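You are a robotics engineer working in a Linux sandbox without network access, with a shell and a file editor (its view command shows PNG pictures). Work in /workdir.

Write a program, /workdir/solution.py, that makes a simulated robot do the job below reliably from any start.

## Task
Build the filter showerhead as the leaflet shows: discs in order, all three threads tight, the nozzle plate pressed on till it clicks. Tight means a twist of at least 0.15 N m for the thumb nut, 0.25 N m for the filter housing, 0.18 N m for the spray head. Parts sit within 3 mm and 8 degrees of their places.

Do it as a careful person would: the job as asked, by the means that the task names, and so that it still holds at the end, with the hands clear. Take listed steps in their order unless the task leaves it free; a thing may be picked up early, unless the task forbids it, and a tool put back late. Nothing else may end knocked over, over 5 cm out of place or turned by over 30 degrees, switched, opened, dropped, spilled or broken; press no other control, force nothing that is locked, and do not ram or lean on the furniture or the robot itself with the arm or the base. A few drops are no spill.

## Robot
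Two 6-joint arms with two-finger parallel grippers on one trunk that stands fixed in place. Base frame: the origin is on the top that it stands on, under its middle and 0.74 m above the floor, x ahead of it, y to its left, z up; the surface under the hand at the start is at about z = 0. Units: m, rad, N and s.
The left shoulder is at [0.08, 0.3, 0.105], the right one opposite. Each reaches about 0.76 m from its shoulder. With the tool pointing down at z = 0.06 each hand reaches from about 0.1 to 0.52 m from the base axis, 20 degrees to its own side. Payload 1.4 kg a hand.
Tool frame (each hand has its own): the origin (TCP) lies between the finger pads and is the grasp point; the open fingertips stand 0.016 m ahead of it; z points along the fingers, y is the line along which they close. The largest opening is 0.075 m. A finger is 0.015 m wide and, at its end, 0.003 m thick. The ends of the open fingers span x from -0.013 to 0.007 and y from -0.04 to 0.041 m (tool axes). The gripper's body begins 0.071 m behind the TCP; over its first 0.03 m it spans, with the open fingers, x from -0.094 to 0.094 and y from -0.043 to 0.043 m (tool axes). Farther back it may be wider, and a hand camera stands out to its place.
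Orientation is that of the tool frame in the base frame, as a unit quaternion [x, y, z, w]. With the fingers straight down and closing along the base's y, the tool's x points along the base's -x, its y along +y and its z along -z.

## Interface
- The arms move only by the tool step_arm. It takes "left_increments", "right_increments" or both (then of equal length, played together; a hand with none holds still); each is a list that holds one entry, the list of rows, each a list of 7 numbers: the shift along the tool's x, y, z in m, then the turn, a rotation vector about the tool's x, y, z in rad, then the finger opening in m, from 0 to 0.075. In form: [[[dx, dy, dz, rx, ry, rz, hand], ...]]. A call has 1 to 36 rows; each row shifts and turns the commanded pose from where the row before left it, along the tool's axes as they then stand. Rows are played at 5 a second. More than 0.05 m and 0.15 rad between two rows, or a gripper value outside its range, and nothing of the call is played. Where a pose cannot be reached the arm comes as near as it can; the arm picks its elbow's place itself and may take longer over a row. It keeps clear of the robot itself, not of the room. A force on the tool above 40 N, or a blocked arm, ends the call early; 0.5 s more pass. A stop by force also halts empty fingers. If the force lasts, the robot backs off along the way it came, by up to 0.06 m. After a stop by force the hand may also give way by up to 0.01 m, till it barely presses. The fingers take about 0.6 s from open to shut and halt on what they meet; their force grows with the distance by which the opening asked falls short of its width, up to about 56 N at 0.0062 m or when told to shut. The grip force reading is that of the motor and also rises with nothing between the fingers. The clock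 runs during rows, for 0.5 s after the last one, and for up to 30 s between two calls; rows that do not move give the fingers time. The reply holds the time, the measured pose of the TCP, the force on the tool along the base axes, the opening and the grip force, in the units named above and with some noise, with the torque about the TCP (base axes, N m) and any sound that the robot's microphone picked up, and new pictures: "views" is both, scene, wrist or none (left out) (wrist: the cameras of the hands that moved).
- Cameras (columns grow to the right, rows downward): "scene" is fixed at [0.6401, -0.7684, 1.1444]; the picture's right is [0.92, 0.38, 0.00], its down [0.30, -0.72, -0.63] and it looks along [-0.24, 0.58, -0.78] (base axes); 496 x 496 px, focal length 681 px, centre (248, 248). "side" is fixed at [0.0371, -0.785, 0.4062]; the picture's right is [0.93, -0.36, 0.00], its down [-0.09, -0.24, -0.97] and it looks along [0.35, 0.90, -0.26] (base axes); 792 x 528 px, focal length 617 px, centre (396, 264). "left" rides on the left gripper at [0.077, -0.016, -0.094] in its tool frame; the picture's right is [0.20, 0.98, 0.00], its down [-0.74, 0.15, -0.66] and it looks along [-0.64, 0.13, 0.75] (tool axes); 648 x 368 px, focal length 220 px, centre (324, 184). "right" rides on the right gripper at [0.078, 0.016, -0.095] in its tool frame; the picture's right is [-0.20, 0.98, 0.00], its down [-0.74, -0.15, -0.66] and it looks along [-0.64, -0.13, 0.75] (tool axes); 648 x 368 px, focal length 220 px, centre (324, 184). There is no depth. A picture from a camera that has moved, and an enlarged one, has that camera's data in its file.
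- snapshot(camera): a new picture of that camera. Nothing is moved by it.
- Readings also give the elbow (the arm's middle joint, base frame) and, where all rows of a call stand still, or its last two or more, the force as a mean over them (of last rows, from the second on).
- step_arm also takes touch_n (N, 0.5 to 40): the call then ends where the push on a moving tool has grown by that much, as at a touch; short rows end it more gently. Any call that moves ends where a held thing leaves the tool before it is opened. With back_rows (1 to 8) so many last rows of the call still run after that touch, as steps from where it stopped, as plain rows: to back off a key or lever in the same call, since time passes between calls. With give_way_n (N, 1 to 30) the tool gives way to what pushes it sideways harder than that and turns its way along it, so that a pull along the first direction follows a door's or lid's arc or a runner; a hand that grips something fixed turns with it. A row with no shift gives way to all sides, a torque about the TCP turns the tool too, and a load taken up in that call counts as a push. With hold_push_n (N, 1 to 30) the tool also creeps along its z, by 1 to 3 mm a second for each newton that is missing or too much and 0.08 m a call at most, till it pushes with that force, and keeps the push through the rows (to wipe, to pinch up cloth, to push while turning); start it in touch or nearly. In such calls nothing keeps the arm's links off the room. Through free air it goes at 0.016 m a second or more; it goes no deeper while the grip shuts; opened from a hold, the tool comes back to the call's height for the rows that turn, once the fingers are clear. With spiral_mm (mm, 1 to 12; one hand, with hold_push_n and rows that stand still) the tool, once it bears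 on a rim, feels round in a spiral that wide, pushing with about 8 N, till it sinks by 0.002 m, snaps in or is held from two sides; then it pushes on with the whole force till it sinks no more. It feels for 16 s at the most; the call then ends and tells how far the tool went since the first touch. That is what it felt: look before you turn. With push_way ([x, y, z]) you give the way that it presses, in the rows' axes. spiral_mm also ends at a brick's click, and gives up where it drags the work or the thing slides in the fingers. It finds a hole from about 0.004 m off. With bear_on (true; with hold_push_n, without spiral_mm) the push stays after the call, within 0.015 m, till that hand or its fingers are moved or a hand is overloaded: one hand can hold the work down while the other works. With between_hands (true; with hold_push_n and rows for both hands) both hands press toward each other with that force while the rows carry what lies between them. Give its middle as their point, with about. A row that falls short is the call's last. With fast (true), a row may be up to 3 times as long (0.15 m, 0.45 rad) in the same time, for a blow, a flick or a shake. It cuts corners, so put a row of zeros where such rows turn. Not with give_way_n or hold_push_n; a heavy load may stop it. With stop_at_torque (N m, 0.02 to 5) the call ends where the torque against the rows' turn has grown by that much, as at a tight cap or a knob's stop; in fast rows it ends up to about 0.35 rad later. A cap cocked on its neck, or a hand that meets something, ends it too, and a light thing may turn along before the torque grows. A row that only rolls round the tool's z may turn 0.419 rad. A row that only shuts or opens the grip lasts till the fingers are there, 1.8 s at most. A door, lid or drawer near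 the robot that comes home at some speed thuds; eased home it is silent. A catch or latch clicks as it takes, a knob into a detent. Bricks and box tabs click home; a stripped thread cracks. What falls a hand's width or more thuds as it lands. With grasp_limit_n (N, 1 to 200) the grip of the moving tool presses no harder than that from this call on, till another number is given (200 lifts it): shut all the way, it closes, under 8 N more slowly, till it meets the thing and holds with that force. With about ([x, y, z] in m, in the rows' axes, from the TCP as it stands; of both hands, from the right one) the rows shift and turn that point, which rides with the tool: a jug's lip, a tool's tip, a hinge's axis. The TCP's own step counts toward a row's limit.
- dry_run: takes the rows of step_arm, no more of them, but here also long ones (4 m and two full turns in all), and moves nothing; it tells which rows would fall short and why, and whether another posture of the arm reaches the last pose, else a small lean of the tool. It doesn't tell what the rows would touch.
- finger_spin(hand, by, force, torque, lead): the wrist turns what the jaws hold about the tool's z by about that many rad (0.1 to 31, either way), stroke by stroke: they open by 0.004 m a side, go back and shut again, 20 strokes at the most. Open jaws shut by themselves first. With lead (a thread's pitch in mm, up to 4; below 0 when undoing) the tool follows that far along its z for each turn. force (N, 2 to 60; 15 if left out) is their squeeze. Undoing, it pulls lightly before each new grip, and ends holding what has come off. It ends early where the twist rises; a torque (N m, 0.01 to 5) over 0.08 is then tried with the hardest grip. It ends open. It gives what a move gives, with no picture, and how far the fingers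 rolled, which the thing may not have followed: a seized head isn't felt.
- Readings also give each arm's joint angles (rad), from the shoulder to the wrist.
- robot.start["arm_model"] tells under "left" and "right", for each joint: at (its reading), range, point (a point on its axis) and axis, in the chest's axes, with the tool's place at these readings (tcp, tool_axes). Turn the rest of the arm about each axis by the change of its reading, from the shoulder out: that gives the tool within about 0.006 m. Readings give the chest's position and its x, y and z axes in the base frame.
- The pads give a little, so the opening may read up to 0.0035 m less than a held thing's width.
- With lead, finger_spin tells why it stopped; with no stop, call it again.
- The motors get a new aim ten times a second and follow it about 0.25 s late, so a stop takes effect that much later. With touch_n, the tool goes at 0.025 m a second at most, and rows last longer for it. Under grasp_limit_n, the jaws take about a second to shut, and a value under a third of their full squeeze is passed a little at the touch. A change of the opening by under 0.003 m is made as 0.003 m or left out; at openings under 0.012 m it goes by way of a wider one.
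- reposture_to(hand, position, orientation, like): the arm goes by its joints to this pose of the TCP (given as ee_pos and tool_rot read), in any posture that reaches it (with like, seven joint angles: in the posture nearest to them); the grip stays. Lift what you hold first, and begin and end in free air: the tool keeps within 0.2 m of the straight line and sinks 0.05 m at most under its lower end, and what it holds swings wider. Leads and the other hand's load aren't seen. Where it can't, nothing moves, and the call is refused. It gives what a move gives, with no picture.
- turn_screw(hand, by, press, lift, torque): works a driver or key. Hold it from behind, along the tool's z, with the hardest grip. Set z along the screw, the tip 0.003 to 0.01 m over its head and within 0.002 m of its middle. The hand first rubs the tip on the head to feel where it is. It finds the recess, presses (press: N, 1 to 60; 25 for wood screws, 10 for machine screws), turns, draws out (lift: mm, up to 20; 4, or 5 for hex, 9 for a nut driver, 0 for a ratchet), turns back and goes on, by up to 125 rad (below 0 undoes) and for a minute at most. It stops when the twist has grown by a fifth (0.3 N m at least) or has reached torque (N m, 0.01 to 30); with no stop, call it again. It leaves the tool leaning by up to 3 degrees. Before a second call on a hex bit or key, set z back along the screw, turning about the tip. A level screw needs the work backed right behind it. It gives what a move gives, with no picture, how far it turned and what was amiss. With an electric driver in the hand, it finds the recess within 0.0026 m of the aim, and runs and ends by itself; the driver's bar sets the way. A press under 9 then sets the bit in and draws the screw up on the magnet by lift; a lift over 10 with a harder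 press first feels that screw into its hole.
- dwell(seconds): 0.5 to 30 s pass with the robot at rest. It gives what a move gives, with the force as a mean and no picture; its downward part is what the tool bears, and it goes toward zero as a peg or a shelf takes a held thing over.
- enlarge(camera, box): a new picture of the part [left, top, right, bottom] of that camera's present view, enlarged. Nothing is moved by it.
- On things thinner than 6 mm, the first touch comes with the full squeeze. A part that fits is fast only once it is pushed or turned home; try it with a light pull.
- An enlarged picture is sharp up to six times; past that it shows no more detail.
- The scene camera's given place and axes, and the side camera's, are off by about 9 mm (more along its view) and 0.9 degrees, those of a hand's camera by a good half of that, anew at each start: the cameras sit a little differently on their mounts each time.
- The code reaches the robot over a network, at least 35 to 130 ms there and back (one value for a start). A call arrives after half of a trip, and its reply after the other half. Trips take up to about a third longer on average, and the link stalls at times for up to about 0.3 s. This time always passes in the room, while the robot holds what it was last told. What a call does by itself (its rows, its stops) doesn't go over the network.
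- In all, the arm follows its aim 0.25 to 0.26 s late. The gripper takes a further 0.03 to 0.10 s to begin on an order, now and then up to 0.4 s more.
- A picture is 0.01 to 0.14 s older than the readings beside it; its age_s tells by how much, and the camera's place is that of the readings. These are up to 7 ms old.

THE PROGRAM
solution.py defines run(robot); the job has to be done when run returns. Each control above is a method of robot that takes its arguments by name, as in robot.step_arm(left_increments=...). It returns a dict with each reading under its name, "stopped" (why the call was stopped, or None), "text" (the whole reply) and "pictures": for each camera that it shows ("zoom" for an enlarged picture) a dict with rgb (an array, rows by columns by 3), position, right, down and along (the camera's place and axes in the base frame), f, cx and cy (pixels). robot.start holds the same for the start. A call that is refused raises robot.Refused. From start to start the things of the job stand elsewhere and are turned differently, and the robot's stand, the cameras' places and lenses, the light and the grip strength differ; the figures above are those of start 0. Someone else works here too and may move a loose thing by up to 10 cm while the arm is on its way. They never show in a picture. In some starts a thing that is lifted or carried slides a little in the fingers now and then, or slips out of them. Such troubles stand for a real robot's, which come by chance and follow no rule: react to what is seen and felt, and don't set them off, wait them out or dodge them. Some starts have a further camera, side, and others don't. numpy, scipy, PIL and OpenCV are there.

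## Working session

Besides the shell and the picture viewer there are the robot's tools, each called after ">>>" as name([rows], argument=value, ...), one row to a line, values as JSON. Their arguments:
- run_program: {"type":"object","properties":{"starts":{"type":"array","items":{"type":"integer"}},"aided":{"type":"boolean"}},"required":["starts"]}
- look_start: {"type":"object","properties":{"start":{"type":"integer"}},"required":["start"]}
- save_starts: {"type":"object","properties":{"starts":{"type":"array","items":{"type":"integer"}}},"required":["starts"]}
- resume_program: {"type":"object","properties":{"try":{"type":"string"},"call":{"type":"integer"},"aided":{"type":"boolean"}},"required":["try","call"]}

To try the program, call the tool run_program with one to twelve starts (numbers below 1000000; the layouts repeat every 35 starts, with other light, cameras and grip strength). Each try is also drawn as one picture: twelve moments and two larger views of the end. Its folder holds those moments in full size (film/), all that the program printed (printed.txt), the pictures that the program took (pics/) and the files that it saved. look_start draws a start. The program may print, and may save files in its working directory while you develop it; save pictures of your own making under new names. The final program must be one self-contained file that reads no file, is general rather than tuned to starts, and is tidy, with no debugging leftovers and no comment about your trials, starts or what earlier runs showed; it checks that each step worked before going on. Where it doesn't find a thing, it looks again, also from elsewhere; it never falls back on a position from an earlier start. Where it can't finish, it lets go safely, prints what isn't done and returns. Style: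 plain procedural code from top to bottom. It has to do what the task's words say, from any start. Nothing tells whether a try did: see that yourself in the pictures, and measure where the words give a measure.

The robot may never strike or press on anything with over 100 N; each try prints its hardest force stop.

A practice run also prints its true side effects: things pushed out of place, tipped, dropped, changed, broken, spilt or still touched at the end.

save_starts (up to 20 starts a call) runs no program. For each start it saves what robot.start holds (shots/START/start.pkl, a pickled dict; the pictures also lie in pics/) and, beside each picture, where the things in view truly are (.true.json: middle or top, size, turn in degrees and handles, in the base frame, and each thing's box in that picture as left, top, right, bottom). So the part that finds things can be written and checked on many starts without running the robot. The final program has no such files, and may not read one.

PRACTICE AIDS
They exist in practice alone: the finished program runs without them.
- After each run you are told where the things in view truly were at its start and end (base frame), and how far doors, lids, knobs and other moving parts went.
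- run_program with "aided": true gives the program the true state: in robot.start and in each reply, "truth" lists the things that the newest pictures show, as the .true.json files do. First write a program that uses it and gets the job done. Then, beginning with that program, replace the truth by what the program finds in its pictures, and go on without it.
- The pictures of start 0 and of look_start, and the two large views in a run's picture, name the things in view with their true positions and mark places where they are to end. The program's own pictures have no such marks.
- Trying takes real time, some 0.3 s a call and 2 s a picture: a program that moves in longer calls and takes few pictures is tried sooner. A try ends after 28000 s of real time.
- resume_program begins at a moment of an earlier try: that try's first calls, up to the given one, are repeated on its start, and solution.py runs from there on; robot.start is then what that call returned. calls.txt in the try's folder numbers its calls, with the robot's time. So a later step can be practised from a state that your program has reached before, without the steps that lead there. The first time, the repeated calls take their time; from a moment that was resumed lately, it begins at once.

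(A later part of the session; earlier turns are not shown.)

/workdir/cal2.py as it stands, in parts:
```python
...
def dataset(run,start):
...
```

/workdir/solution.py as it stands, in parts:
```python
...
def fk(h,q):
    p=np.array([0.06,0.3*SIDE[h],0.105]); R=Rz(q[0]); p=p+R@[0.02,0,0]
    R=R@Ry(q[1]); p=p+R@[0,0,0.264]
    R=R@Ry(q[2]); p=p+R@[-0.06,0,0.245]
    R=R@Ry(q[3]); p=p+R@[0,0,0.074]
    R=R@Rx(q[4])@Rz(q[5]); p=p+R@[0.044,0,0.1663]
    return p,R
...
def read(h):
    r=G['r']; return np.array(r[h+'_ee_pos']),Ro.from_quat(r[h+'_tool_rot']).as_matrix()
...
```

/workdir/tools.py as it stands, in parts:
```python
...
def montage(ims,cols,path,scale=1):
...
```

```bash
mkdir -p /workdir/src && cd /workdir
cat > src/a_arm.py <<'E'
import cv2
import numpy as np
from scipy.optimize import least_squares
from scipy.spatial.transform import Rotation

SIDE = {"left": 1, "right": -1}
OTHER = {"left": "right", "right": "left"}
UP = np.array([0.0, 0.0, 1.0])
WIDE = 0.075

# The six joints of an arm: their ranges, the lag that friction gives them, and a raised resting posture.
LOW = np.array([-2.583, -0.9, 0.7, -1.536, -1.536, -2.059])
HIGH = np.array([3.019, 2.059, 3.054, 1.536, 1.536, 2.059])
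LAG = np.array([0.004, 0.009, 0.010, 0.009, 0.006, 0.007])
REST = np.array([0.0, -0.55, 1.75, 1.3, 0.0, 0.0])
AXES = (2, 1, 1, 1, 0, 2)
LINKS = np.array([[0.02, 0, 0], [0, 0, 0.264], [-0.06, 0, 0.245], [0, 0, 0.074], [0, 0, 0], [0.044, 0, 0.1663]])

# What makes an arm differ from its readings: joint zeros, joint sag per N m, shift and turn of its foot,
# shift and turn of its camera. The usual value and the spread of each.
ZERO, SAG, FOOT, LEAN, MOUNT, SKEW = slice(0, 6), slice(6, 12), slice(12, 15), slice(15, 18), slice(18, 21), slice(21, 24)
USUAL = np.r_[np.zeros(6), 0, 0.001, 0.002, 0.007, 0.007, 0, np.zeros(4), -0.008, 0, np.zeros(6)]
SPREAD = np.r_[0.015, 0.02, 0.02, 0.06, 0.035, 0.035, 1e-6, 0.001, 0.002, 0.003, 0.003, 1e-6,
               [0.015] * 3, [0.006] * 3, [0.007] * 3, [0.008] * 3]

state = {}
errors = {}
aim = {}
opening = {}
load = {}


class Trouble(Exception):
    """A step that did not work."""


# ---------------------------------------------------------------- geometry

def norm(v):
    return np.linalg.norm(v, axis=-1)


def unit(v):
    return v / (norm(v)[..., None] + 1e-12)


def rot(vector):
    return Rotation.from_rotvec(vector).as_matrix()


def rotvec(matrix):
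    return Rotation.from_matrix(matrix).as_rotvec()


def turn(axis, angle):
    """Turns about the x, y or z axis, for one angle or an array of them."""
    angle = np.asarray(angle, float)
    matrix = np.zeros(angle.shape + (3, 3))
    i, j = (axis + 1) % 3, (axis + 2) % 3
    matrix[..., axis, axis] = 1
    matrix[..., i, i] = matrix[..., j, j] = np.cos(angle)
    matrix[..., j, i] = np.sin(angle)
    matrix[..., i, j] = -np.sin(angle)
    return matrix


def apply(matrix, vector):
    return (matrix @ np.asarray(vector)[..., None])[..., 0]


def tool_axes(heading, tilt):
    """The fingers close level; they point down at tilt 0 and rise toward the heading."""
    return turn(2, heading) @ turn(1, np.pi - np.asarray(tilt))


def foot(hand):
    return np.array([0.06, 0.3 * SIDE[hand], 0.105])


def bearing(hand, point):
    way = point - foot(hand)
    return np.arctan2(way[1], way[0])


# ---------------------------------------------------------------- the arms

def chain(hand, q):
    """The places of the joints followed by the TCP, and the axes of each link."""
    points, frames = [np.broadcast_to(foot(hand), q.shape[:-1] + (3,))], [np.eye(3)]
    for j in range(6):
        frames.append(frames[-1] @ turn(AXES[j], q[..., j]))
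        points.append(points[-1] + frames[-1] @ LINKS[j])
    return points, frames[1:]


def forward(hand, q):
    points, frames = chain(hand, q)
    return points[6], frames[5]


def inverse(hand, p, axes):
    """Joint angles for tool poses; the elbow comes out straight where they are too far."""
    wrist = p - axes @ LINKS[5] - foot(hand)
    swing = np.arctan2(wrist[..., 1], wrist[..., 0])
    local = turn(2, -swing) @ axes
    pitch = (np.arctan2(local[..., 0, 2], local[..., 2, 2]) + 1) % (2 * np.pi) - 1
    out = norm(wrist[..., :2]) - 0.02 - 0.074 * np.sin(pitch)
    up = wrist[..., 2] - 0.074 * np.cos(pitch)
    a, b = 0.264, norm(LINKS[2])
    bend = np.arccos(np.clip((out ** 2 + up ** 2 - a * a - b * b) / (2 * a * b), -1, 1))
    shoulder = np.arctan2(out, up) - np.arctan2(b * np.sin(bend), a + b * np.cos(bend))
    elbow = bend + np.arctan2(0.06, 0.245)
    return np.stack([swing, shoulder, elbow, pitch - shoulder - elbow, -np.arcsin(np.clip(local[..., 1, 2], -1, 1)),
                     np.arctan2(local[..., 1, 0], local[..., 1, 1])], -1)


def weight_torque(hand, q):
    """The torque that the arm's own weight puts on each joint."""
    points, frames = chain(hand, q)
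    masses = [(1, 1.47, (points[1] + points[2]) / 2), (2, 0.98, (points[2] + points[3]) / 2),
              (3, 0.47, (points[3] + points[4]) / 2), (5, 0.9, points[4] + 0.053 * frames[5][..., 2])]
    torque = np.zeros(q.shape)
    for j in range(1, 5):
        lever = sum(mass * (middle - points[j]) for link, mass, middle in masses if link >= j)
        axis = frames[j][..., AXES[j]]
        torque[..., j] = 9.81 * (lever[..., 0] * axis[..., 1] - lever[..., 1] * axis[..., 0])
    return torque


def true_joints(hand, q, e):
    return q + e[ZERO] + e[SAG] * weight_torque(hand, q)


def true_pose(hand, q, e=None):
    """Where the tool really is at these joint readings."""
    e = errors[hand] if e is None else e
    p, axes = forward(hand, true_joints(hand, q, e))
    lean = rot(e[LEAN])
    return foot(hand) + e[FOOT] + (p - foot(hand)) @ lean.T, lean @ axes


def joints_for(hand, p, axes):
    """The joint readings at which the tool really is at this pose."""
    e = errors[hand]
    lean = rot(e[LEAN])
    q = inverse(hand, foot(hand) + (p - foot(hand) - e[FOOT]) @ lean, lean.T @ axes) - e[ZERO]
    return q - e[SAG] * weight_torque(hand, q)


def slack(q):
    """How far the joints are from the ends of their ranges."""
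    return np.minimum(q - LOW, HIGH - q).min(-1)


def reading(hand, name):
    return np.array(state["reply"][f"{hand}_{name}"])


def joints(hand):
    j, s = reading(hand, "joint angles"), SIDE[hand]
    q = np.array([-s * j[0], j[1], j[3], j[4], -s * (j[5] - np.pi / 2), -s * j[6]])
    fine = inverse(hand, reading(hand, "ee_pos"), forward(hand, q)[1])
    return fine if np.abs(fine - q).max() < 0.01 else q


def pose(hand):
    return true_pose(hand, joints(hand))


def width(hand):
    return float(reading(hand, "gripper_width"))
E
cat > src/b_move.py <<'E'


# ---------------------------------------------------------------- moving

def command(name, **arguments):
    reply = getattr(state["robot"], name)(**arguments)
    if "left_ee_pos" in reply:
        state["reply"] = reply
    return reply


def rows_to(hand, p, axes, least=1):
    """Rows that take the commanded pose to this one, rounded as the robot rounds them."""
    p0, axes0 = aim[hand]
    count = max(least, int(norm(p - p0) / 0.048) + 1, int(norm(rotvec(axes0.T @ axes)) / 0.145) + 1)
    rows = []
    for left in range(count, 0, -1):
        shift, spin = np.round((p - p0) @ axes0 / left, 4), np.round(rotvec(axes0.T @ axes) / left, 4)
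        p0, axes0 = p0 + axes0 @ shift, axes0 @ rot(spin)
        rows.append([*shift.tolist(), *spin.tolist(), opening[hand]])
    aim[hand] = p0, axes0
    return rows


def still(hand, count):
    return [[0.0] * 6 + [opening[hand]]] * count


def send(hand, rows, **options):
    """Plays rows and tells whether they ran to their end."""
    for first in range(0, len(rows), 36):
        reply = command("step_arm", **{f"{hand}_increments": [rows[first:first + 36]]}, **options)
        if reply["stopped"] or "out of reach" in reply["text"] or "commanded pose" in reply["text"]:
            aim[hand] = forward(hand, joints(hand))
            return False
    return True


def follow(hand, path, rest=0, **options):
    """Goes through these joint readings, one row each, leading every joint by its lag."""
    path = np.vstack([joints(hand), path])
    lead, rows = inverse(hand, *aim[hand]) - path[0], []
    for before, q in zip(path, path[1:]):
        lead = np.clip(lead + 4 * (q - before), -LAG, LAG)
        rows += rows_to(hand, *forward(hand, q + lead))
    return send(hand, rows + still(hand, rest), **options)


def settle(hand, p, axes, tolerance=0.0006, tries=8):
    """Nudges the joints through their friction till the tool is at this pose."""
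    goal = joints_for(hand, p, axes)
    for _ in range(tries):
        at, turned = pose(hand)
        if norm((at - p) * [1, 1, 0.6]) < tolerance and norm(rotvec(turned.T @ axes)) < 0.015:
            return True
        miss = goal - joints(hand)
        way = np.sign(miss)
        lead = inverse(hand, *aim[hand]) - joints(hand)
        push = np.where(np.abs(miss) > 0.001, way * np.maximum(way * lead, 0.7 * LAG) + miss, 0.6 * lead)
        if not send(hand, rows_to(hand, *forward(hand, joints(hand) + np.clip(push, -0.04, 0.04))) + still(hand, 1)):
            return False
    return False


def line(start, end, step):
    """Tool poses at even steps along a straight line."""
    spin = rotvec(start[1].T @ end[1])
    count = int(max(norm(end[0] - start[0]) / step, norm(spin) / (5 * step))) + 1
    part = np.arange(1, count + 1)[:, None] / count
    return start[0] + part * (end[0] - start[0]), start[1] @ rot(part * spin)


def glide(hand, p, axes, step=0.012, **options):
    """Moves the tool along a straight line."""
    return follow(hand, joints_for(hand, *line(pose(hand), (p, axes), step)), **options)


def fingers(hand, to, force=None):
    opening[hand] = round(float(np.clip(to, 0, WIDE)), 4)
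    send(hand, still(hand, 2), **({"grasp_limit_n": force} if force else {}))
E
cat > src/c_plan.py <<'E'


# ---------------------------------------------------------------- keeping clear of things

def hand_balls(hand, gap):
    """Balls (x, y, z, radius) that cover the fingers, the gripper and its camera, in tool axes."""
    balls = []
    for s in (1, -1):
        for z, xs, out, radius in ((0.011, (0.002, -0.008), 0.0, 0.005), (-0.005, (0.001, -0.018), 0.004, 0.007),
                                   (-0.025, (-0.002, -0.02, -0.035), 0.008, 0.01),
                                   (-0.048, (-0.005, -0.03, -0.055, -0.078, -0.095), 0.011, 0.014)):
            balls += [(x, s * (gap / 2 + out), z, radius) for x in xs]
    balls += [(x, y, -0.076, 0.019) for x in (-0.012, -0.047, -0.083) for y in (-0.027, 0, 0.027)]
    balls += [(-0.044, 0, z, 0.036) for z in (-0.1, -0.135, -0.17)]
    balls += [(x, -0.14 * SIDE[hand] * (x + 0.044), -0.105, radius)
              for x, radius in ((0, 0.013), (0.025, 0.013), (0.05, 0.013), (0.085, 0.022))]
    return np.array(balls)


def arm_balls(hand, q, gap, carried=()):
    """Middles and radii of balls that cover an arm (the first ten), its hand and what it carries."""
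    points, frames = chain(hand, true_joints(hand, q, errors[hand]))
    knee = points[2] + frames[2] @ [-0.06, 0, 0.03]
    arm = [points[1] + part * (points[2] - points[1]) for part in (0.3, 0.55, 0.8, 1)]
    arm += [knee + part * (points[3] - knee) for part in (0, 0.25, 0.5, 0.75, 1)]
    arm.append(points[4] + frames[3] @ [-0.06, 0, 0])
    balls = np.vstack([hand_balls(hand, gap), *carried])
    middles = np.concatenate([np.stack(arm, -2), points[6][..., None, :] + balls[:, :3] @ np.swapaxes(frames[5], -1, -2)], -2)
    return foot(hand) + errors[hand][FOOT] + (middles - foot(hand)) @ rot(errors[hand][LEAN]).T, np.r_[[0.045] * 9, 0.04, balls[:, 3]]


def clearance(hand, q, posts, gap=WIDE, carried=(), table=True):
    """The least room between an arm and the table, upright cylinders (x, y, radius, top) and the robot."""
    middles, radii = arm_balls(hand, q, gap, carried)
    across = norm(middles[..., None, :2] - posts[:, :2]) - posts[:, 2]
    above = middles[..., None, 2] - posts[:, 3]
    room = np.where((across > 0) & (above > 0), np.hypot(across, above), np.maximum(across, above)).min(-1)
    if table:
        room = np.minimum(room, middles[..., 2])
    others, sizes = arm_balls(OTHER[hand], joints(OTHER[hand]), opening[OTHER[hand]], load[OTHER[hand]])
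    mast = [(0, 0, 0.01, 0.055)] + [(-0.3 * max(z - 0.1, 0), 0, z, 0.04) for z in np.arange(0.06, 0.7, 0.04)]
    fixed = np.vstack([np.c_[others, sizes + 0.012], mast, [(*foot(OTHER[hand])[:2], z, 0.07) for z in (0.02, 0.09)]])
    room = np.minimum(room, (norm(middles[..., None, :] - fixed[:, :3]) - fixed[:, 3]).min(-1))
    own = np.concatenate([middles[..., :3, :], np.broadcast_to(foot(hand) - [[0, 0, 0.08], [0, 0, 0.01]], q.shape[:-1] + (2, 3))], -2)
    room[..., 10:] = np.minimum(room[..., 10:], norm(middles[..., 10:, None, :] - own[..., None, :, :]).min(-1) - 0.06)
    return (room - radii).min(-1)


def route(a, b, room):
    """Joint postures from a to b with free straight moves between them; None if none is found."""
    ends = np.array([a, b])
    tight = room(ends) - 0.003

    def free(x, y):
        q = np.linspace(x, y, int(np.abs(y - x).max() / 0.04) + 3)
        need = np.minimum(0.025, (tight + 0.06 * np.abs(q[:, None] - ends).max(-1)).min(-1))
        return (room(q) > need).all()

    if free(a, b):
        return [a, b]
    dice, trees = np.random.RandomState(1), [[[a]], [[b]]]
    for count in range(900):
        tree, rest = trees[count % 2], trees[1 - count % 2]
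        middle = a + (b - a) * dice.rand()
        wish = np.clip(middle + 0.4 * dice.rand() * (REST - middle) * [0, 1, 1, 1, 0, 0] + 0.4 * dice.randn(6), LOW + 0.08, HIGH - 0.08)
        branch = min(tree, key=lambda path: np.abs(path[-1] - wish).sum())
        q = branch[-1] + (wish - branch[-1]) * min(1, dice.choice([0.2, 0.6]) / np.abs(wish - branch[-1]).max())
        if not free(branch[-1], q):
            continue
        tree.append(branch + [q])
        meeting = min(rest, key=lambda path: np.abs(path[-1] - q).sum())
        if free(meeting[-1], q):
            path = (tree[-1] + meeting[::-1])[::1 - 2 * (count % 2)]
            short, i = [a], 0
            while i < len(path) - 1:
                i = next(j for j in range(len(path) - 1, i, -1) if j == i + 1 or free(path[i], path[j]))
                short.append(path[i])
            return short
    return None


def travel(hand, q):
    """Takes an arm to a posture on a way that touches nothing."""
    for _ in range(3):
        posts = obstacles()
        corners = route(joints(hand), q, lambda x: clearance(hand, x, posts, opening[hand], load[hand]))
        if corners is None:
            raise Trouble(f"no free way for the {hand} arm")
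        path = []
        for a, b in zip(corners, corners[1:]):
            p, axes = forward(hand, np.linspace(a, b, 11))
            spin = norm(rotvec(np.swapaxes(axes[:-1], 1, 2) @ axes[1:])).max()
            count = int(10 * max(norm(np.diff(p, axis=0)).max() / 0.038, spin / 0.12, np.abs(b - a).max() / 1.5)) + 1
            part = np.r_[0.4, np.arange(1, count), count - 0.4, count] / count if count > 1 else np.array([0.5, 1])
            path += list(a + part[:, None] * (b - a))
        if follow(hand, path, rest=1) and np.abs(joints(hand) - q).max() < 0.05:
            return
        aim[hand] = forward(hand, joints(hand))
    raise Trouble(f"the {hand} arm was stopped on its way")
E
cat > src/dev.py <<'E'


# ---- development only
import pickle, time, os
np.set_printoptions(precision=4,suppress=True,linewidth=200)
rad=np.radians
LOG=[]
_command=command
def command(name,**kw):
    r=_command(name,**kw); state['n']=state.get('n',0)+1
    LOG.append((state['n'],name,kw,{k:v for k,v in r.items() if k not in('pictures','truth')}))
    if r.get('stopped'): print('STOP',state['n'],r['stopped'])
    for l in r['text'].split('\n'):
        if 'sound' in l or 'heard' in l or 'reach' in l or 'commanded' in l: print('  TEXT',state['n'],l[:250])
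    for t in r.get('truth',[]) or []: state.setdefault('truth',{})[t['name']]=t
    return r
def dev_init(robot):
    state.update(robot=robot,reply=robot.start)
    for h in SIDE:
        errors[h]=USUAL.copy(); aim[h]=(reading(h,'ee_pos'),Rotation.from_quat(reading(h,'tool_rot')).as_matrix()); opening[h]=WIDE; load[h]=()
def checkpoint(tag):
    pickle.dump(({k:v for k,v in state.items() if k not in('robot','reply')},errors,aim,opening,load),open(f'ck_{tag}.pkl','wb')); print('checkpoint',tag,'call',state['n'],'t',state['reply']['t'])
def restore(robot,path):
    s,*rest=pickle.load(open('/workdir/runs/'+path,'rb')); state.update(s,robot=robot,reply=robot.start)
    for a,b in zip((errors,aim,opening,load),rest): a.update(b)
def truth_world(T):
    C={}
    for i,t in enumerate(T):
        x,y,_=t['centre']; a=rad(t['yaw'])
        if t['name']=='leaflet':
            C['leaflet']=[(x+s*np.cos(a)-d*np.sin(a),y+s*np.sin(a)+d*np.cos(a),0.03,z) for s in np.linspace(-0.2,0.2,11) for d,z in ((-0.07,0.1),(-0.02,0.2),(0.03,0.27))]
        elif t['name']=='filter housing': C[t['name']]=[(x,y,0.07,0.06)]
        else: C[t['name']+('2' if t['name'] in C else '')]=[(x,y,t['size'][0]/2,t['foot_top_z'][1])]
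    state['cyls']=C
def obstacles(): return np.array([c for v in state['cyls'].values() for c in v])
def status(h):
    e=inverse(h,*aim[h])-joints(h)
    return f"n{state['n']} p {np.round(pose(h)[0]*1000,1)} e {np.round(e*1000).astype(int)} F {reading(h,'ft_force')} M {reading(h,'moment')} w {width(h)} g {reading(h,'grasp_force')}"
E
cat > e6.py <<'E'
def run(robot):
    dev_init(robot); truth_world(list({(t['name'],t['centre'][0]):t for t in robot.start['truth']}.values())); rs=np.random.RandomState(0)
    state['cyls']['stand']=[(0.41,-0.05,0.05,0.175)]
    for h in SIDE: travel(h,REST)
    h='left'
    for k in range(16):
        p=rs.uniform([0.3,0.1,0.1],[0.45,0.3,0.2]); R=tool_axes(rs.uniform(-0.8,0.3),rad(42)); travel(h,joints_for(h,p,R)); s=''
        for j in range(3):
            e0=norm(pose(h)[0]-p); n=state['n']; settle(h,p,R); s+=f' | {e0*1000:.1f} {state["n"]-n} {norm(pose(h)[0]-p)*1000:.1f}'
            if j==0: p=p+rs.randn(3)*0.001
            if j==1:
                p=p-[0,0,0.012]; glide(h,p,R,step=0.003); s+=f' glide {np.round((pose(h)[0]-p)*1000,1)}'
        print(s)
E
cat src/a_arm.py src/b_move.py src/c_plan.py src/dev.py e6.py > solution.py; python3 -c "
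import solution as s,numpy as np,kin
q=np.array([0.3,0.2,1.5,0.7,0.4,-0.5]); print(s.forward('left',q)[0],kin.fk('left',q)[0],s.inverse('left',*s.forward('left',q)))
import cal2; print(cal2.torque('left',q),s.weight_torque('left',q))
s.errors['left']=s.USUAL+s.SPREAD; print(s.joints_for('left',*s.true_pose('left',q)))"
```

```text
[0.5077 0.3504 0.2041] [0.5077 0.3504 0.2041] [ 0.3  0.2  1.5  0.7  0.4 -0.5]
[ 0.    7.01  5.42  0.85 -0.14  0.  ] [ 0.    7.01  5.42  0.85 -0.13  0.  ]
[ 0.3  0.2  1.5  0.7  0.4 -0.5]
```

>>> run_program(starts=[0], aided=true)

```text
start 0: the program ran to its end; ended at 239 s after 206 calls; force stops 0; side effects: none; picture: runs/013_start0/film.png
truly, at the start (base frame, m): housing seal middle [0.332, -0.222, 0.019], turned -85.0 degrees; mesh screen middle [0.548, -0.107, 0.004], turned 136.0 degrees; copper filter disc middle [0.422, 0.104, 0.007], turned -140.0 degrees; calcium filter disc middle [0.309, 0.22, 0.007], turned 124.0 degrees; carbon filter disc middle [0.504, 0.269, 0.007], turned 155.0 degrees; clay filter disc middle [0.542, 0.103, 0.007], turned 165.0 degrees; zeolite filter disc middle [0.411, 0.199, 0.007], turned 30.0 degrees; mesh screen middle [0.247, 0.054, 0.004], turned -2.0 degrees; flow limiter middle [0.33, -0.131, 0.01], turned 85.0 degrees; rubber washer middle [0.34, -0.28, 0.02], turned -90.0 degrees; thumb nut middle [0.33, 0.102, 0.007], turned -65.0 degrees; filter housing middle [0.605, -0.172, 0.029], turned 79.0 degrees; spray head middle [0.299, -0.025, 0.031], turned 76.0 degrees; nozzle plate middle [0.427, -0.155, 0.007], turned -76.0 degrees; leaflet middle [0.715, 0.176, 0.133], turned -90.0 degrees
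truly, at the end (base frame, m): housing seal middle [0.332, -0.222, 0.019], turned -85.0 degrees; mesh screen middle [0.548, -0.107, 0.004], turned 136.0 degrees; copper filter disc middle [0.422, 0.104, 0.007], turned -140.0 degrees; calcium filter disc middle [0.309, 0.22, 0.007], turned 124.0 degrees; carbon filter disc middle [0.504, 0.269, 0.007], turned 155.0 degrees; clay filter disc middle [0.542, 0.103, 0.007], turned 165.0 degrees; zeolite filter disc middle [0.411, 0.199, 0.007], turned 30.0 degrees; mesh screen middle [0.247, 0.054, 0.004], turned -2.0 degrees; flow limiter middle [0.33, -0.131, 0.01], turned 85.0 degrees; rubber washer middle [0.34, -0.28, 0.02], turned -90.0 degrees; thumb nut middle [0.33, 0.102, 0.007], turned -65.0 degrees; filter housing middle [0.605, -0.172, 0.029], turned 79.0 degrees; spray head middle [0.299, -0.025, 0.031], turned 76.0 degrees; nozzle plate middle [0.427, -0.155, 0.007], turned -76.0 degrees; leaflet middle [0.715, 0.176, 0.133], turned -90.0 degrees
 | 3.1 5 0.4 | 2.3 4 0.5 glide [-0.4 -0.4 -0.6] | 0.8 5 0.7
 | 1.7 2 0.8 | 1.3 5 0.8 glide [ 0.   0.4 -0.8] | 0.9 4 0.7
 | 1.5 2 0.9 | 0.8 8 1.3 glide [0.6 1.1 0.4] | 1.3 6 0.7
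 | 0.7 8 0.7 | 3.3 3 0.6 glide [0.1 0.4 1.4] | 1.5 2 0.5
 | 0.7 0 0.7 | 1.0 7 0.8 glide [-0.3 -1.   0.4] | 1.1 6 0.9
 | 2.1 8 0.7 | 2.2 7 0.6 glide [0.2 0.1 0.3] | 0.3 0 0.3
 | 2.1 3 0.5 | 2.7 3 0.4 glide [-0.8 -0.8 -0.9] | 1.4 1 0.6
 | 0.7 2 0.6 | 2.2 7 0.3 glide [ 0.4  0.7 -0. ] | 0.8 1 0.4
 | 1.3 4 0.1 | 1.2 3 0.5 glide [ 0.2 -0.1 -0.7] | 0.7 0 0.7
 | 1.5 4 0.4 | 1.1 7 0.3 glide [-0.5  0.1 -0.6] | 0.8 4 0.8
 | 1.0 2 0.5 | 0.6 0 0.6 glide [ 0.7 -1.2 -0.8] | 1.6 8 1.4
 | 1.3 8 0.8 | 1.6 2 0.6 glide [-0.   0.1 -1.7] | 1.7 8 0.2
 | 1.5 4 0.4 | 1.4 4 0.5 glide [ 0.1 -0.4  0.5] | 0.6 0 0.6
 | 0.8 1 0.6 | 1.3 4 0.2 glide [-0.6  0.8 -0.6] | 1.2 1 0.3
 | 1.1 3 0.6 | 2.3 3 0.6 glide [-0.4 -0.8 -0.5] | 1.0 3 0.4
 | 0.5 0 0.5 | 0.8 0 0.8 glide [-0.1 -0.1  0.3] | 0.4 0 0.4
```

```bash
cd /workdir && cat > src/d_see.py <<'E'


# ---------------------------------------------------------------- pictures

def camera_axes(picture):
    return Rotation.from_matrix(np.array([picture["right"], picture["down"], picture["along"]]).T).as_matrix()


def camera_at(hand, p, axes, e=None):
    """The place and axes of a hand's camera for a tool pose."""
    e = errors[hand] if e is None else e
    offset, mounted = state["mount"][hand]
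    return p + axes @ (offset + e[MOUNT]), axes @ rot(e[SKEW]) @ mounted


def view_of(hand, picture):
    """A hand camera's picture, with the joint readings at which it was taken."""
    offset, mounted = state["mount"][hand]
    axes = camera_axes(picture) @ mounted.T
    view = {"hand": hand, "q": inverse(hand, np.array(picture["position"]) - axes @ offset, axes), "gap": width(hand),
            "f": picture["f"], "c": np.array([picture["cx"], picture["cy"]]) - 0.5, "rgb": np.asarray(picture["rgb"])}
    return placed(view)


def placed(view):
    """Sets where the camera really was, by the present knowledge of the arm."""
    view["p"], view["R"] = camera_at(view["hand"], *true_pose(view["hand"], view["q"]))
    return view


def project(view, points):
    local = (points - view["p"]) @ view["R"]
    return view["c"] + view["f"] * local[..., :2] / np.maximum(local[..., 2:], 1e-3)


def rays(view, pixels):
    flat = (np.asarray(pixels) - view["c"]) / view["f"]
    return unit(np.concatenate([flat, np.ones(flat.shape[:-1] + (1,))], -1) @ view["R"].T)


def snapshot(hand):
    return view_of(hand, command("snapshot", camera=hand)["pictures"][hand])


def close_up(hand, point, radius):
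    """An enlarged picture of what lies within a radius of a point."""
    f, size = state["lens"][hand]
    p, axes = camera_at(hand, *pose(hand))
    local = (point - p) @ axes
    depth = max(local[2], 0.03)
    half = np.clip(f * radius * norm(local) / depth ** 2, size[1] / 12, size[1] / 2) * size / size[1]
    corner = np.clip(size / 2 + f * local[:2] / depth - half, 0, size - 2 * half)
    box = [int(v) for v in (*corner, *(corner + 2 * half))]
    return view_of(hand, command("enlarge", camera=hand, box=box)["pictures"]["zoom"])


def begin(robot):
    """Takes in the robot's first readings."""
    state.update(robot=robot, reply=robot.start, mount={}, lens={})
    for hand in SIDE:
        errors[hand], opening[hand], load[hand] = USUAL.copy(), WIDE, ()
        aim[hand] = p, axes = forward(hand, joints(hand))
        picture = robot.start["pictures"][hand]
        state["mount"][hand] = (np.array(picture["position"]) - p) @ axes, axes.T @ camera_axes(picture)
        state["lens"][hand] = picture["f"], np.array(np.shape(picture["rgb"])[1::-1])
E
cat >> src/dev.py <<'E'
def keep(tag,v):
    os.makedirs('views',exist_ok=True); pickle.dump(dict({k:x for k,x in v.items() if k in('hand','q','gap','f','c','rgb','p','R')},truth=state.get('truth')),open(f'views/{state["n"]:04d}_{tag}.pkl','wb')); return v
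def eye_pose(h,X,heading,tilt,dist,up=0.3):
    R=tool_axes(heading,tilt); c,A=camera_at(h,np.zeros(3),R); return X-c-unit(A@[0,up,1])*dist,R
def look(h,X,tilt,dist,db=0,up=-0.25):
    X=np.array(X,float); b=bearing(h,X)+rad(db)
    for da in (0,15,-15,30,-30,45,-45,60,-60,80,-80):
      for k in (1,1.15,1.3):
        q=joints_for(h,*eye_pose(h,X,b+rad(da),rad(tilt),dist*k,up))
        if slack(q)>0.08 and clearance(h,q,obstacles(),opening[h],load[h])>0.015: travel(h,q); return True
    print('no look',X)
E
cat > cal4.py <<'E'
import pickle,sys,numpy as np,cal2,kin
exec(''.join(open(f'src/{n}.py').read() for n in ('a_arm','b_move','c_plan','d_see','dev')))
class Rb: pass
def calib(start):
    r=Rb(); r.start=pickle.load(open(f'shots/{start}/start.pkl','rb')); begin(r); out={}
    for h,D in cal2.dataset(f'runs/009_start{start}',start).items():
        D=[d for d in D if d['n']>=3 and d['sc']>0.45]; off,mo=state['mount'][h]
        A=np.array([d['R0'] for d in D])@mo.T; Q=inverse(h,np.array([d['p0'] for d in D])-A@off,A); P=np.array([d['p'] for d in D]); R=np.array([d['R'] for d in D])
        def f(x):
            e=USUAL+x*SPREAD; p,a=camera_at(h,*true_pose(h,Q,e),e); return np.r_[(p-P).ravel()*1000,rotvec(a@R.transpose(0,2,1)).ravel()*250,x]
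        r=least_squares(f,np.zeros(24),loss='soft_l1'); out[h]=USUAL+r.x*SPREAD
        print(start,h,len(D),np.round(np.sqrt((r.fun[:-24].reshape(2,-1)**2).mean(1)),2),np.round(out[h]*1000).astype(int))
    print(state['mount']['left'][0],state['mount']['left'][1].ravel(),state['lens'])
    pickle.dump(out,open(f'err{start}.pkl','wb'))
for s in (0,8,13,20): calib(s)
E
python3 cal4.py
cat > e7.py <<'E'
def run(robot):
    begin(robot); errors.update(pickle.load(open('/workdir/err0.pkl','rb')))
    truth_world(list({(t['name'],t['centre'][0]):t for t in robot.start['truth']}.values()))
    state['cyls']['stand']=[(0.41,-0.05,0.045,0.175),(0.41,-0.05,0.07,0.035)]; st=np.array([0.41,-0.05,0])
    for h in SIDE: travel(h,REST)
    for h in SIDE:
        for z,tilt,dist,r,db in ((0.16,45,0.17,0.02,0),(0.065,45,0.19,0.04,0),(0.07,20,0.2,0.04,-40*SIDE[h])):
            look(h,st+[0,0,z],tilt,dist,db); keep('stand',close_up(h,st+[0,0,z],r)); keep('standall',close_up(h,st+[0,0,0.1],0.08))
        travel(h,REST)
    r=command('enlarge',camera='left',box=[100,50,160,250])['pictures']['zoom']; print(r['rgb'].shape,r['f'])
    r=command('enlarge',camera='left',box=[100,50,200,150])['pictures']['zoom']; print(r['rgb'].shape,r['f'])
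    r=command('enlarge',camera='left',box=[100,50,130,80])['pictures']['zoom']; print(r['rgb'].shape,r['f'])
    checkpoint('a')
E
cat > mk.sh <<'E'
cat src/[a-z]_*.py src/dev.py $1 > solution.py
E
sh mk.sh e7.py
```

```text
0 left 21 [0.91 0.8 ] [ -6   1   2 -68 -44   7   0   1   2   7   8   0 -13  -6   4  -2 -10  -1   7  -1 -12 -10   3   0]
0 right 19 [2.99 0.99] [  7   5 -19 115  23   9   0   1   1  10   7   0  25   1  -6 -10 -11   1   7   5   4   0 -14   0]
[ 0.0772 -0.0171 -0.0943] [ 0.2037 -0.7396 -0.6414  0.979   0.1516  0.1362 -0.0035 -0.6557  0.755 ] {'left': (219.8, array([648, 368])), 'right': (219.8, array([648, 368]))}
8 left 12 [0.82 0.66] [-13  -3   8  64 -41  53   0   1   1   6   8   0  18  -5  -2   2 -10  -2  -3   8   5   1   4   1]
8 right 18 [0.96 0.73] [ -1  12   0  48  -9 -22   0   0   2   6   7   0  15  -2   7  -3 -12   0   0   3   6   9   6  -1]
[ 0.0784 -0.0172 -0.0949] [ 0.2014 -0.7384 -0.6436  0.9795  0.1523  0.1318  0.0007 -0.6569  0.7539] {'left': (219.8, array([648, 368])), 'right': (219.8, array([648, 368]))}
13 left 22 [0.84 0.71] [  2   0 -14  48  -1   2   0   1   2   7   7   0  10   1  -3   1 -10   0  -1   4   3   4   1   0]
13 right 21 [0.86 0.53] [  2  -2  -1 -80   5   1   0   1   1   7   7   0 -18   0   3  -2 -13   0  -8  -7   4  10  -6   1]
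[ 0.0786 -0.0173 -0.0951] [ 0.2036 -0.738  -0.6434  0.9791  0.1527  0.1346 -0.001  -0.6573  0.7536] {'left': (219.8, array([648, 368])), 'right': (219.8, array([648, 368]))}
20 left 20 [0.79 0.67] [ -2  -5  -9  74  17  16   0   1   1   6   8   0  17   3  -6   1  -9   0   2   6   0 -11  -6   0]
20 right 8 [0.94 0.9 ] [ -7   5  -8  19  -5 -57   0   1   1   6   7   0   5   3   2  -3 -12  -1   1   6  -2  -1   5  -2]
[ 0.0786 -0.017  -0.095 ] [ 0.2032 -0.7365 -0.6451  0.9791  0.154   0.1326  0.0017 -0.6586  0.7525] {'left': (219.8, array([648, 368])), 'right': (219.8, array([648, 368]))}
```

>>> run_program(starts=[0], aided=true)

```text
start 0: the program ran to its end; ended at 40 s after 25 calls; force stops 0; side effects: none; picture: runs/014_start0/film.png
truly, at the start (base frame, m): housing seal middle [0.332, -0.222, 0.019], turned -85.0 degrees; mesh screen middle [0.548, -0.107, 0.004], turned 136.0 degrees; copper filter disc middle [0.422, 0.104, 0.007], turned -140.0 degrees; calcium filter disc middle [0.309, 0.22, 0.007], turned 124.0 degrees; carbon filter disc middle [0.504, 0.269, 0.007], turned 155.0 degrees; clay filter disc middle [0.542, 0.103, 0.007], turned 165.0 degrees; zeolite filter disc middle [0.411, 0.199, 0.007], turned 30.0 degrees; mesh screen middle [0.247, 0.054, 0.004], turned -2.0 degrees; flow limiter middle [0.33, -0.131, 0.01], turned 85.0 degrees; rubber washer middle [0.34, -0.28, 0.02], turned -90.0 degrees; thumb nut middle [0.33, 0.102, 0.007], turned -65.0 degrees; filter housing middle [0.605, -0.172, 0.029], turned 79.0 degrees; spray head middle [0.299, -0.025, 0.031], turned 76.0 degrees; nozzle plate middle [0.427, -0.155, 0.007], turned -76.0 degrees; leaflet middle [0.715, 0.176, 0.133], turned -90.0 degrees
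truly, at the end (base frame, m): housing seal middle [0.332, -0.222, 0.019], turned -85.0 degrees; mesh screen middle [0.548, -0.107, 0.004], turned 136.0 degrees; copper filter disc middle [0.422, 0.104, 0.007], turned -140.0 degrees; calcium filter disc middle [0.309, 0.22, 0.007], turned 124.0 degrees; carbon filter disc middle [0.504, 0.269, 0.007], turned 155.0 degrees; clay filter disc middle [0.542, 0.103, 0.007], turned 165.0 degrees; zeolite filter disc middle [0.411, 0.199, 0.007], turned 30.0 degrees; mesh screen middle [0.247, 0.054, 0.004], turned -2.0 degrees; flow limiter middle [0.33, -0.131, 0.01], turned 85.0 degrees; rubber washer middle [0.34, -0.28, 0.02], turned -90.0 degrees; thumb nut middle [0.33, 0.102, 0.007], turned -65.0 degrees; filter housing middle [0.605, -0.172, 0.029], turned 79.0 degrees; spray head middle [0.299, -0.025, 0.031], turned 76.0 degrees; nozzle plate middle [0.427, -0.155, 0.007], turned -76.0 degrees
(368, 648, 3) 404.5
(368, 648, 3) 809.0
(368, 648, 3) 2696.8
checkpoint a call 25 t 39.4
```

```bash
cd /workdir && cat > off.py <<'E'
import pickle,sys,numpy as np,glob
exec(''.join(open(f).read() for f in sorted(glob.glob('/workdir/src/[a-z]_*.py'))+['/workdir/src/dev.py']))
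from tools import montage
class Rb: pass
def fake(start):
    r=Rb(); r.start=pickle.load(open(f'/workdir/shots/{start}/start.pkl','rb')); begin(r)
def views(run,tag='*'): return [dict(pickle.load(open(f,'rb')),name=f.split('/')[-1][:-4]) for f in sorted(glob.glob(f'/workdir/runs/{run}*/views/*_{tag}.pkl'))]
def flip(im): return np.ascontiguousarray(im[::-1,::-1])
E
cat > a5.py <<'E'
from off import *
for s in (0,8):
  fake(s); print(state['mount']['left'][0]*1000)
  L=pickle.load(open(f'runs/009_start{s}/log.pkl','rb')); M=[]
  for l in L:
    if 'left' in l[4]:
        state['reply']=l[3]; p,A=forward('left',joints('left')); P=l[4]['left']; M.append(np.r_[(P['position']-p)@A,rotvec(A.T@camera_axes(P)@state['mount']['left'][1].T)])
  print(np.mean(M,0)*1000,np.std(M,0)*1000)
V=views('014')
montage([flip(V[i]['rgb']) for i in (0,2,4,6,8,9)],2,'pics/m.png')
E
python3 a5.py
```

```text
[ 77.1507 -17.073  -94.2671]
[ 77.3175 -16.9722 -93.7862   2.5825   0.1702   2.7826] [0.1533 0.1486 0.2083 1.499  1.687  1.1805]
[ 78.409  -17.2198 -94.9364]
[ 78.3952 -17.1147 -94.9865   0.6469   0.0959  -0.5985] [0.1764 0.1941 0.1671 0.5995 0.7259 0.9951]
```

View /workdir/pics/m.png

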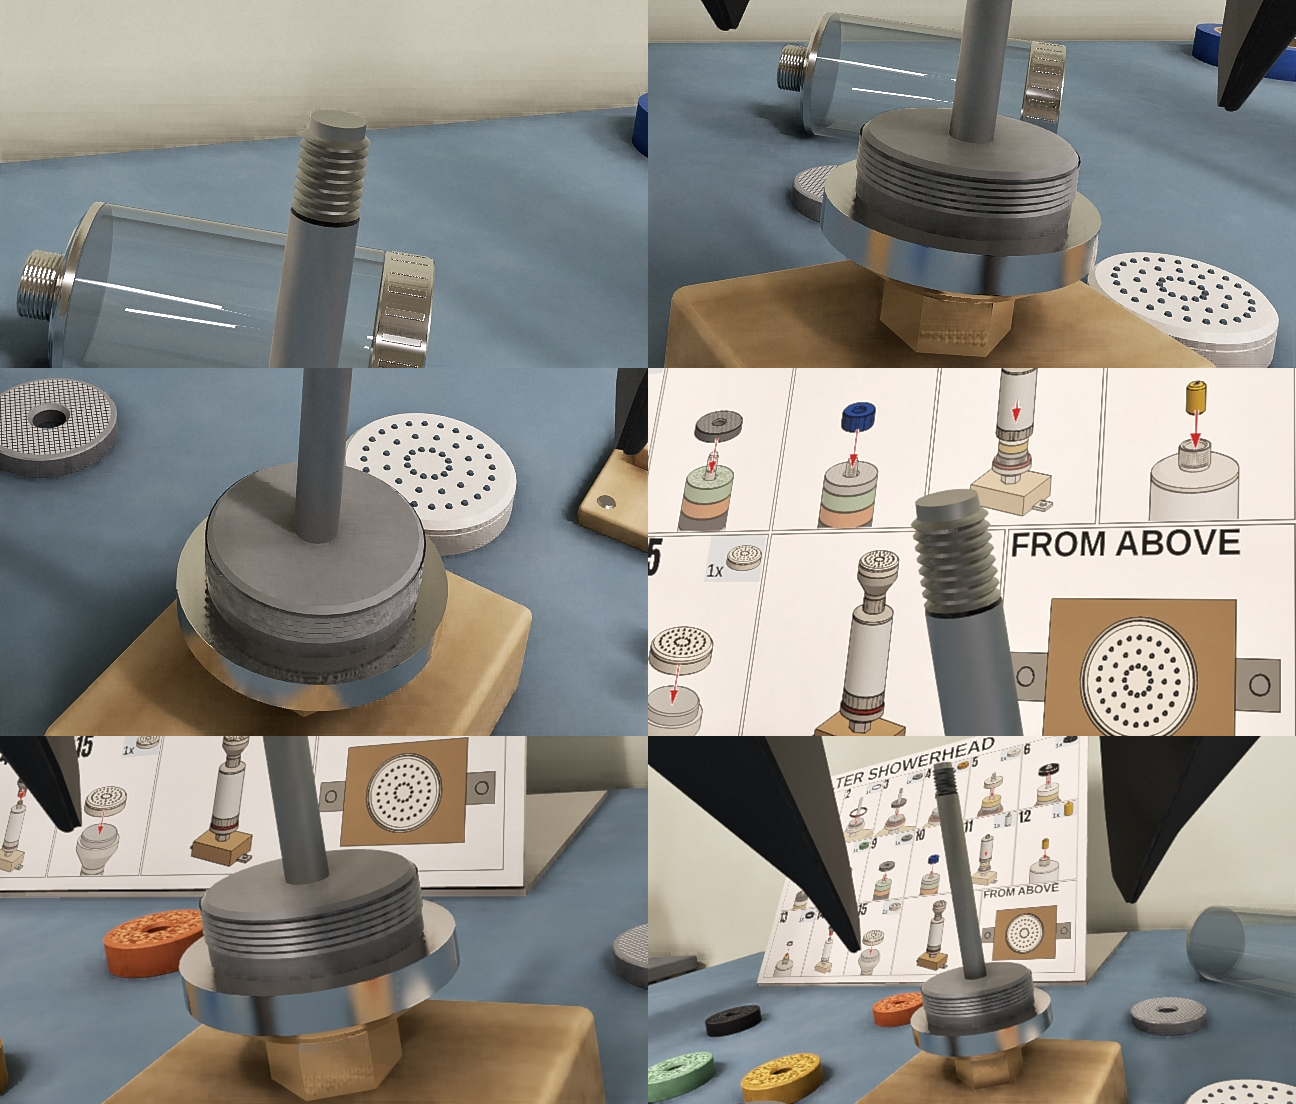

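```bash
cd /workdir && cat > a5.py <<'E'
from off import *
np.set_printoptions(precision=2)
for s in (0,8,13,20):
 for h in SIDE:
  fake(s)
  L=pickle.load(open(f'runs/009_start{s}/log.pkl','rb')); M=[]
  for l in L:
    if h in l[4]:
        state['reply']=l[3]; j, sd = reading(h, "joint angles"), SIDE[h]
        q = np.array([-sd * j[0], j[1], j[3], j[4], -sd * (j[5] - np.pi / 2), -sd * j[6]])
        p,A=forward(h,q); P=l[4][h]; B=Rotation.from_quat(reading(h,'tool_rot')).as_matrix(); C=camera_axes(P)@state['mount'][h][1].T; e=reading(h,'ee_pos')
        M.append(np.r_[rotvec(A.T@B),rotvec(B.T@C),rotvec(A.T@C),e-p,(P['position']-e)@C,(P['position']-p)@C])
  print(s,h,'std',np.std(M,0)*1000,'\n   mean',np.mean(M,0)*1000)
E
python3 a5.py
```

```text
0 left std [0.82 1.33 0.99 1.7  1.4  1.21 1.5  1.69 1.18 0.15 0.16 0.25 0.22 0.14 0.19 0.27 0.22 0.19] 
   mean [ -0.21  -0.05   0.19   2.79   0.22   2.59   2.58   0.17   2.78  -0.04   0.02   0.08  77.29 -17.43 -93.73  77.26 -17.43 -93.79]
0 right std [1.39 1.07 0.85 1.63 1.07 1.04 1.23 1.44 0.73 0.23 0.2  0.27 0.22 0.16 0.15 0.28 0.28 0.31] 
   mean [  0.14   0.13   0.23   2.48  -3.54   0.78   2.62  -3.41   1.01   0.08  -0.01  -0.01  76.27  14.99 -96.59  76.26  14.92 -96.59]
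8 left std [0.97 0.68 1.22 0.74 0.76 0.85 0.6  0.73 1.   0.18 0.26 0.24 0.16 0.13 0.17 0.26 0.2  0.2 ] 
   mean [  0.02  -0.01   0.02   0.62   0.11  -0.62   0.65   0.1   -0.6    0.     0.     0.07  78.41 -17.13 -94.97  78.37 -17.08 -95.  ]
8 right std [1.01 1.16 1.37 0.78 0.88 0.79 0.52 1.01 1.   0.23 0.21 0.25 0.17 0.21 0.2  0.29 0.24 0.23] 
   mean [  0.23  -0.1    0.06   0.53  -0.36  -1.56   0.75  -0.46  -1.5    0.06  -0.04   0.04  76.52  15.36 -96.31  76.54  15.32 -96.37]
13 left std [0.76 1.13 0.95 0.92 0.83 0.67 0.54 1.05 0.92 0.17 0.19 0.22 0.14 0.14 0.14 0.23 0.16 0.18] 
   mean [  0.14  -0.06   0.06   0.71   1.19   1.03   0.86   1.13   1.1   -0.01  -0.04   0.04  78.45 -17.27 -94.93  78.42 -17.29 -94.99]
13 right std [0.97 1.23 1.35 0.81 1.18 0.67 0.89 0.81 1.24 0.25 0.24 0.25 0.14 0.14 0.11 0.22 0.24 0.22] 
   mean [  0.15  -0.27   0.04  -0.45   0.39  -1.31  -0.29   0.12  -1.27   0.05   0.01   0.16  76.71  15.45 -96.06  76.54  15.41 -96.16]
20 left std [1.01 1.07 1.17 1.14 1.08 0.85 1.34 0.85 1.12 0.22 0.2  0.25 0.09 0.17 0.16 0.25 0.25 0.23] 
   mean [  0.     0.04  -0.01  -1.13   1.47  -0.34  -1.12   1.51  -0.36  -0.03  -0.06  -0.    78.58 -16.96 -94.96  78.57 -16.99 -94.97]
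20 right std [1.36 1.26 1.05 1.01 1.11 0.68 1.02 1.24 0.98 0.27 0.27 0.22 0.17 0.21 0.14 0.28 0.32 0.2 ] 
   mean [  0.18  -0.22   0.14   0.27   1.52  -0.11   0.46   1.3    0.03   0.06   0.04   0.09  76.72  15.26 -96.15  76.6   15.27 -96.18]
```

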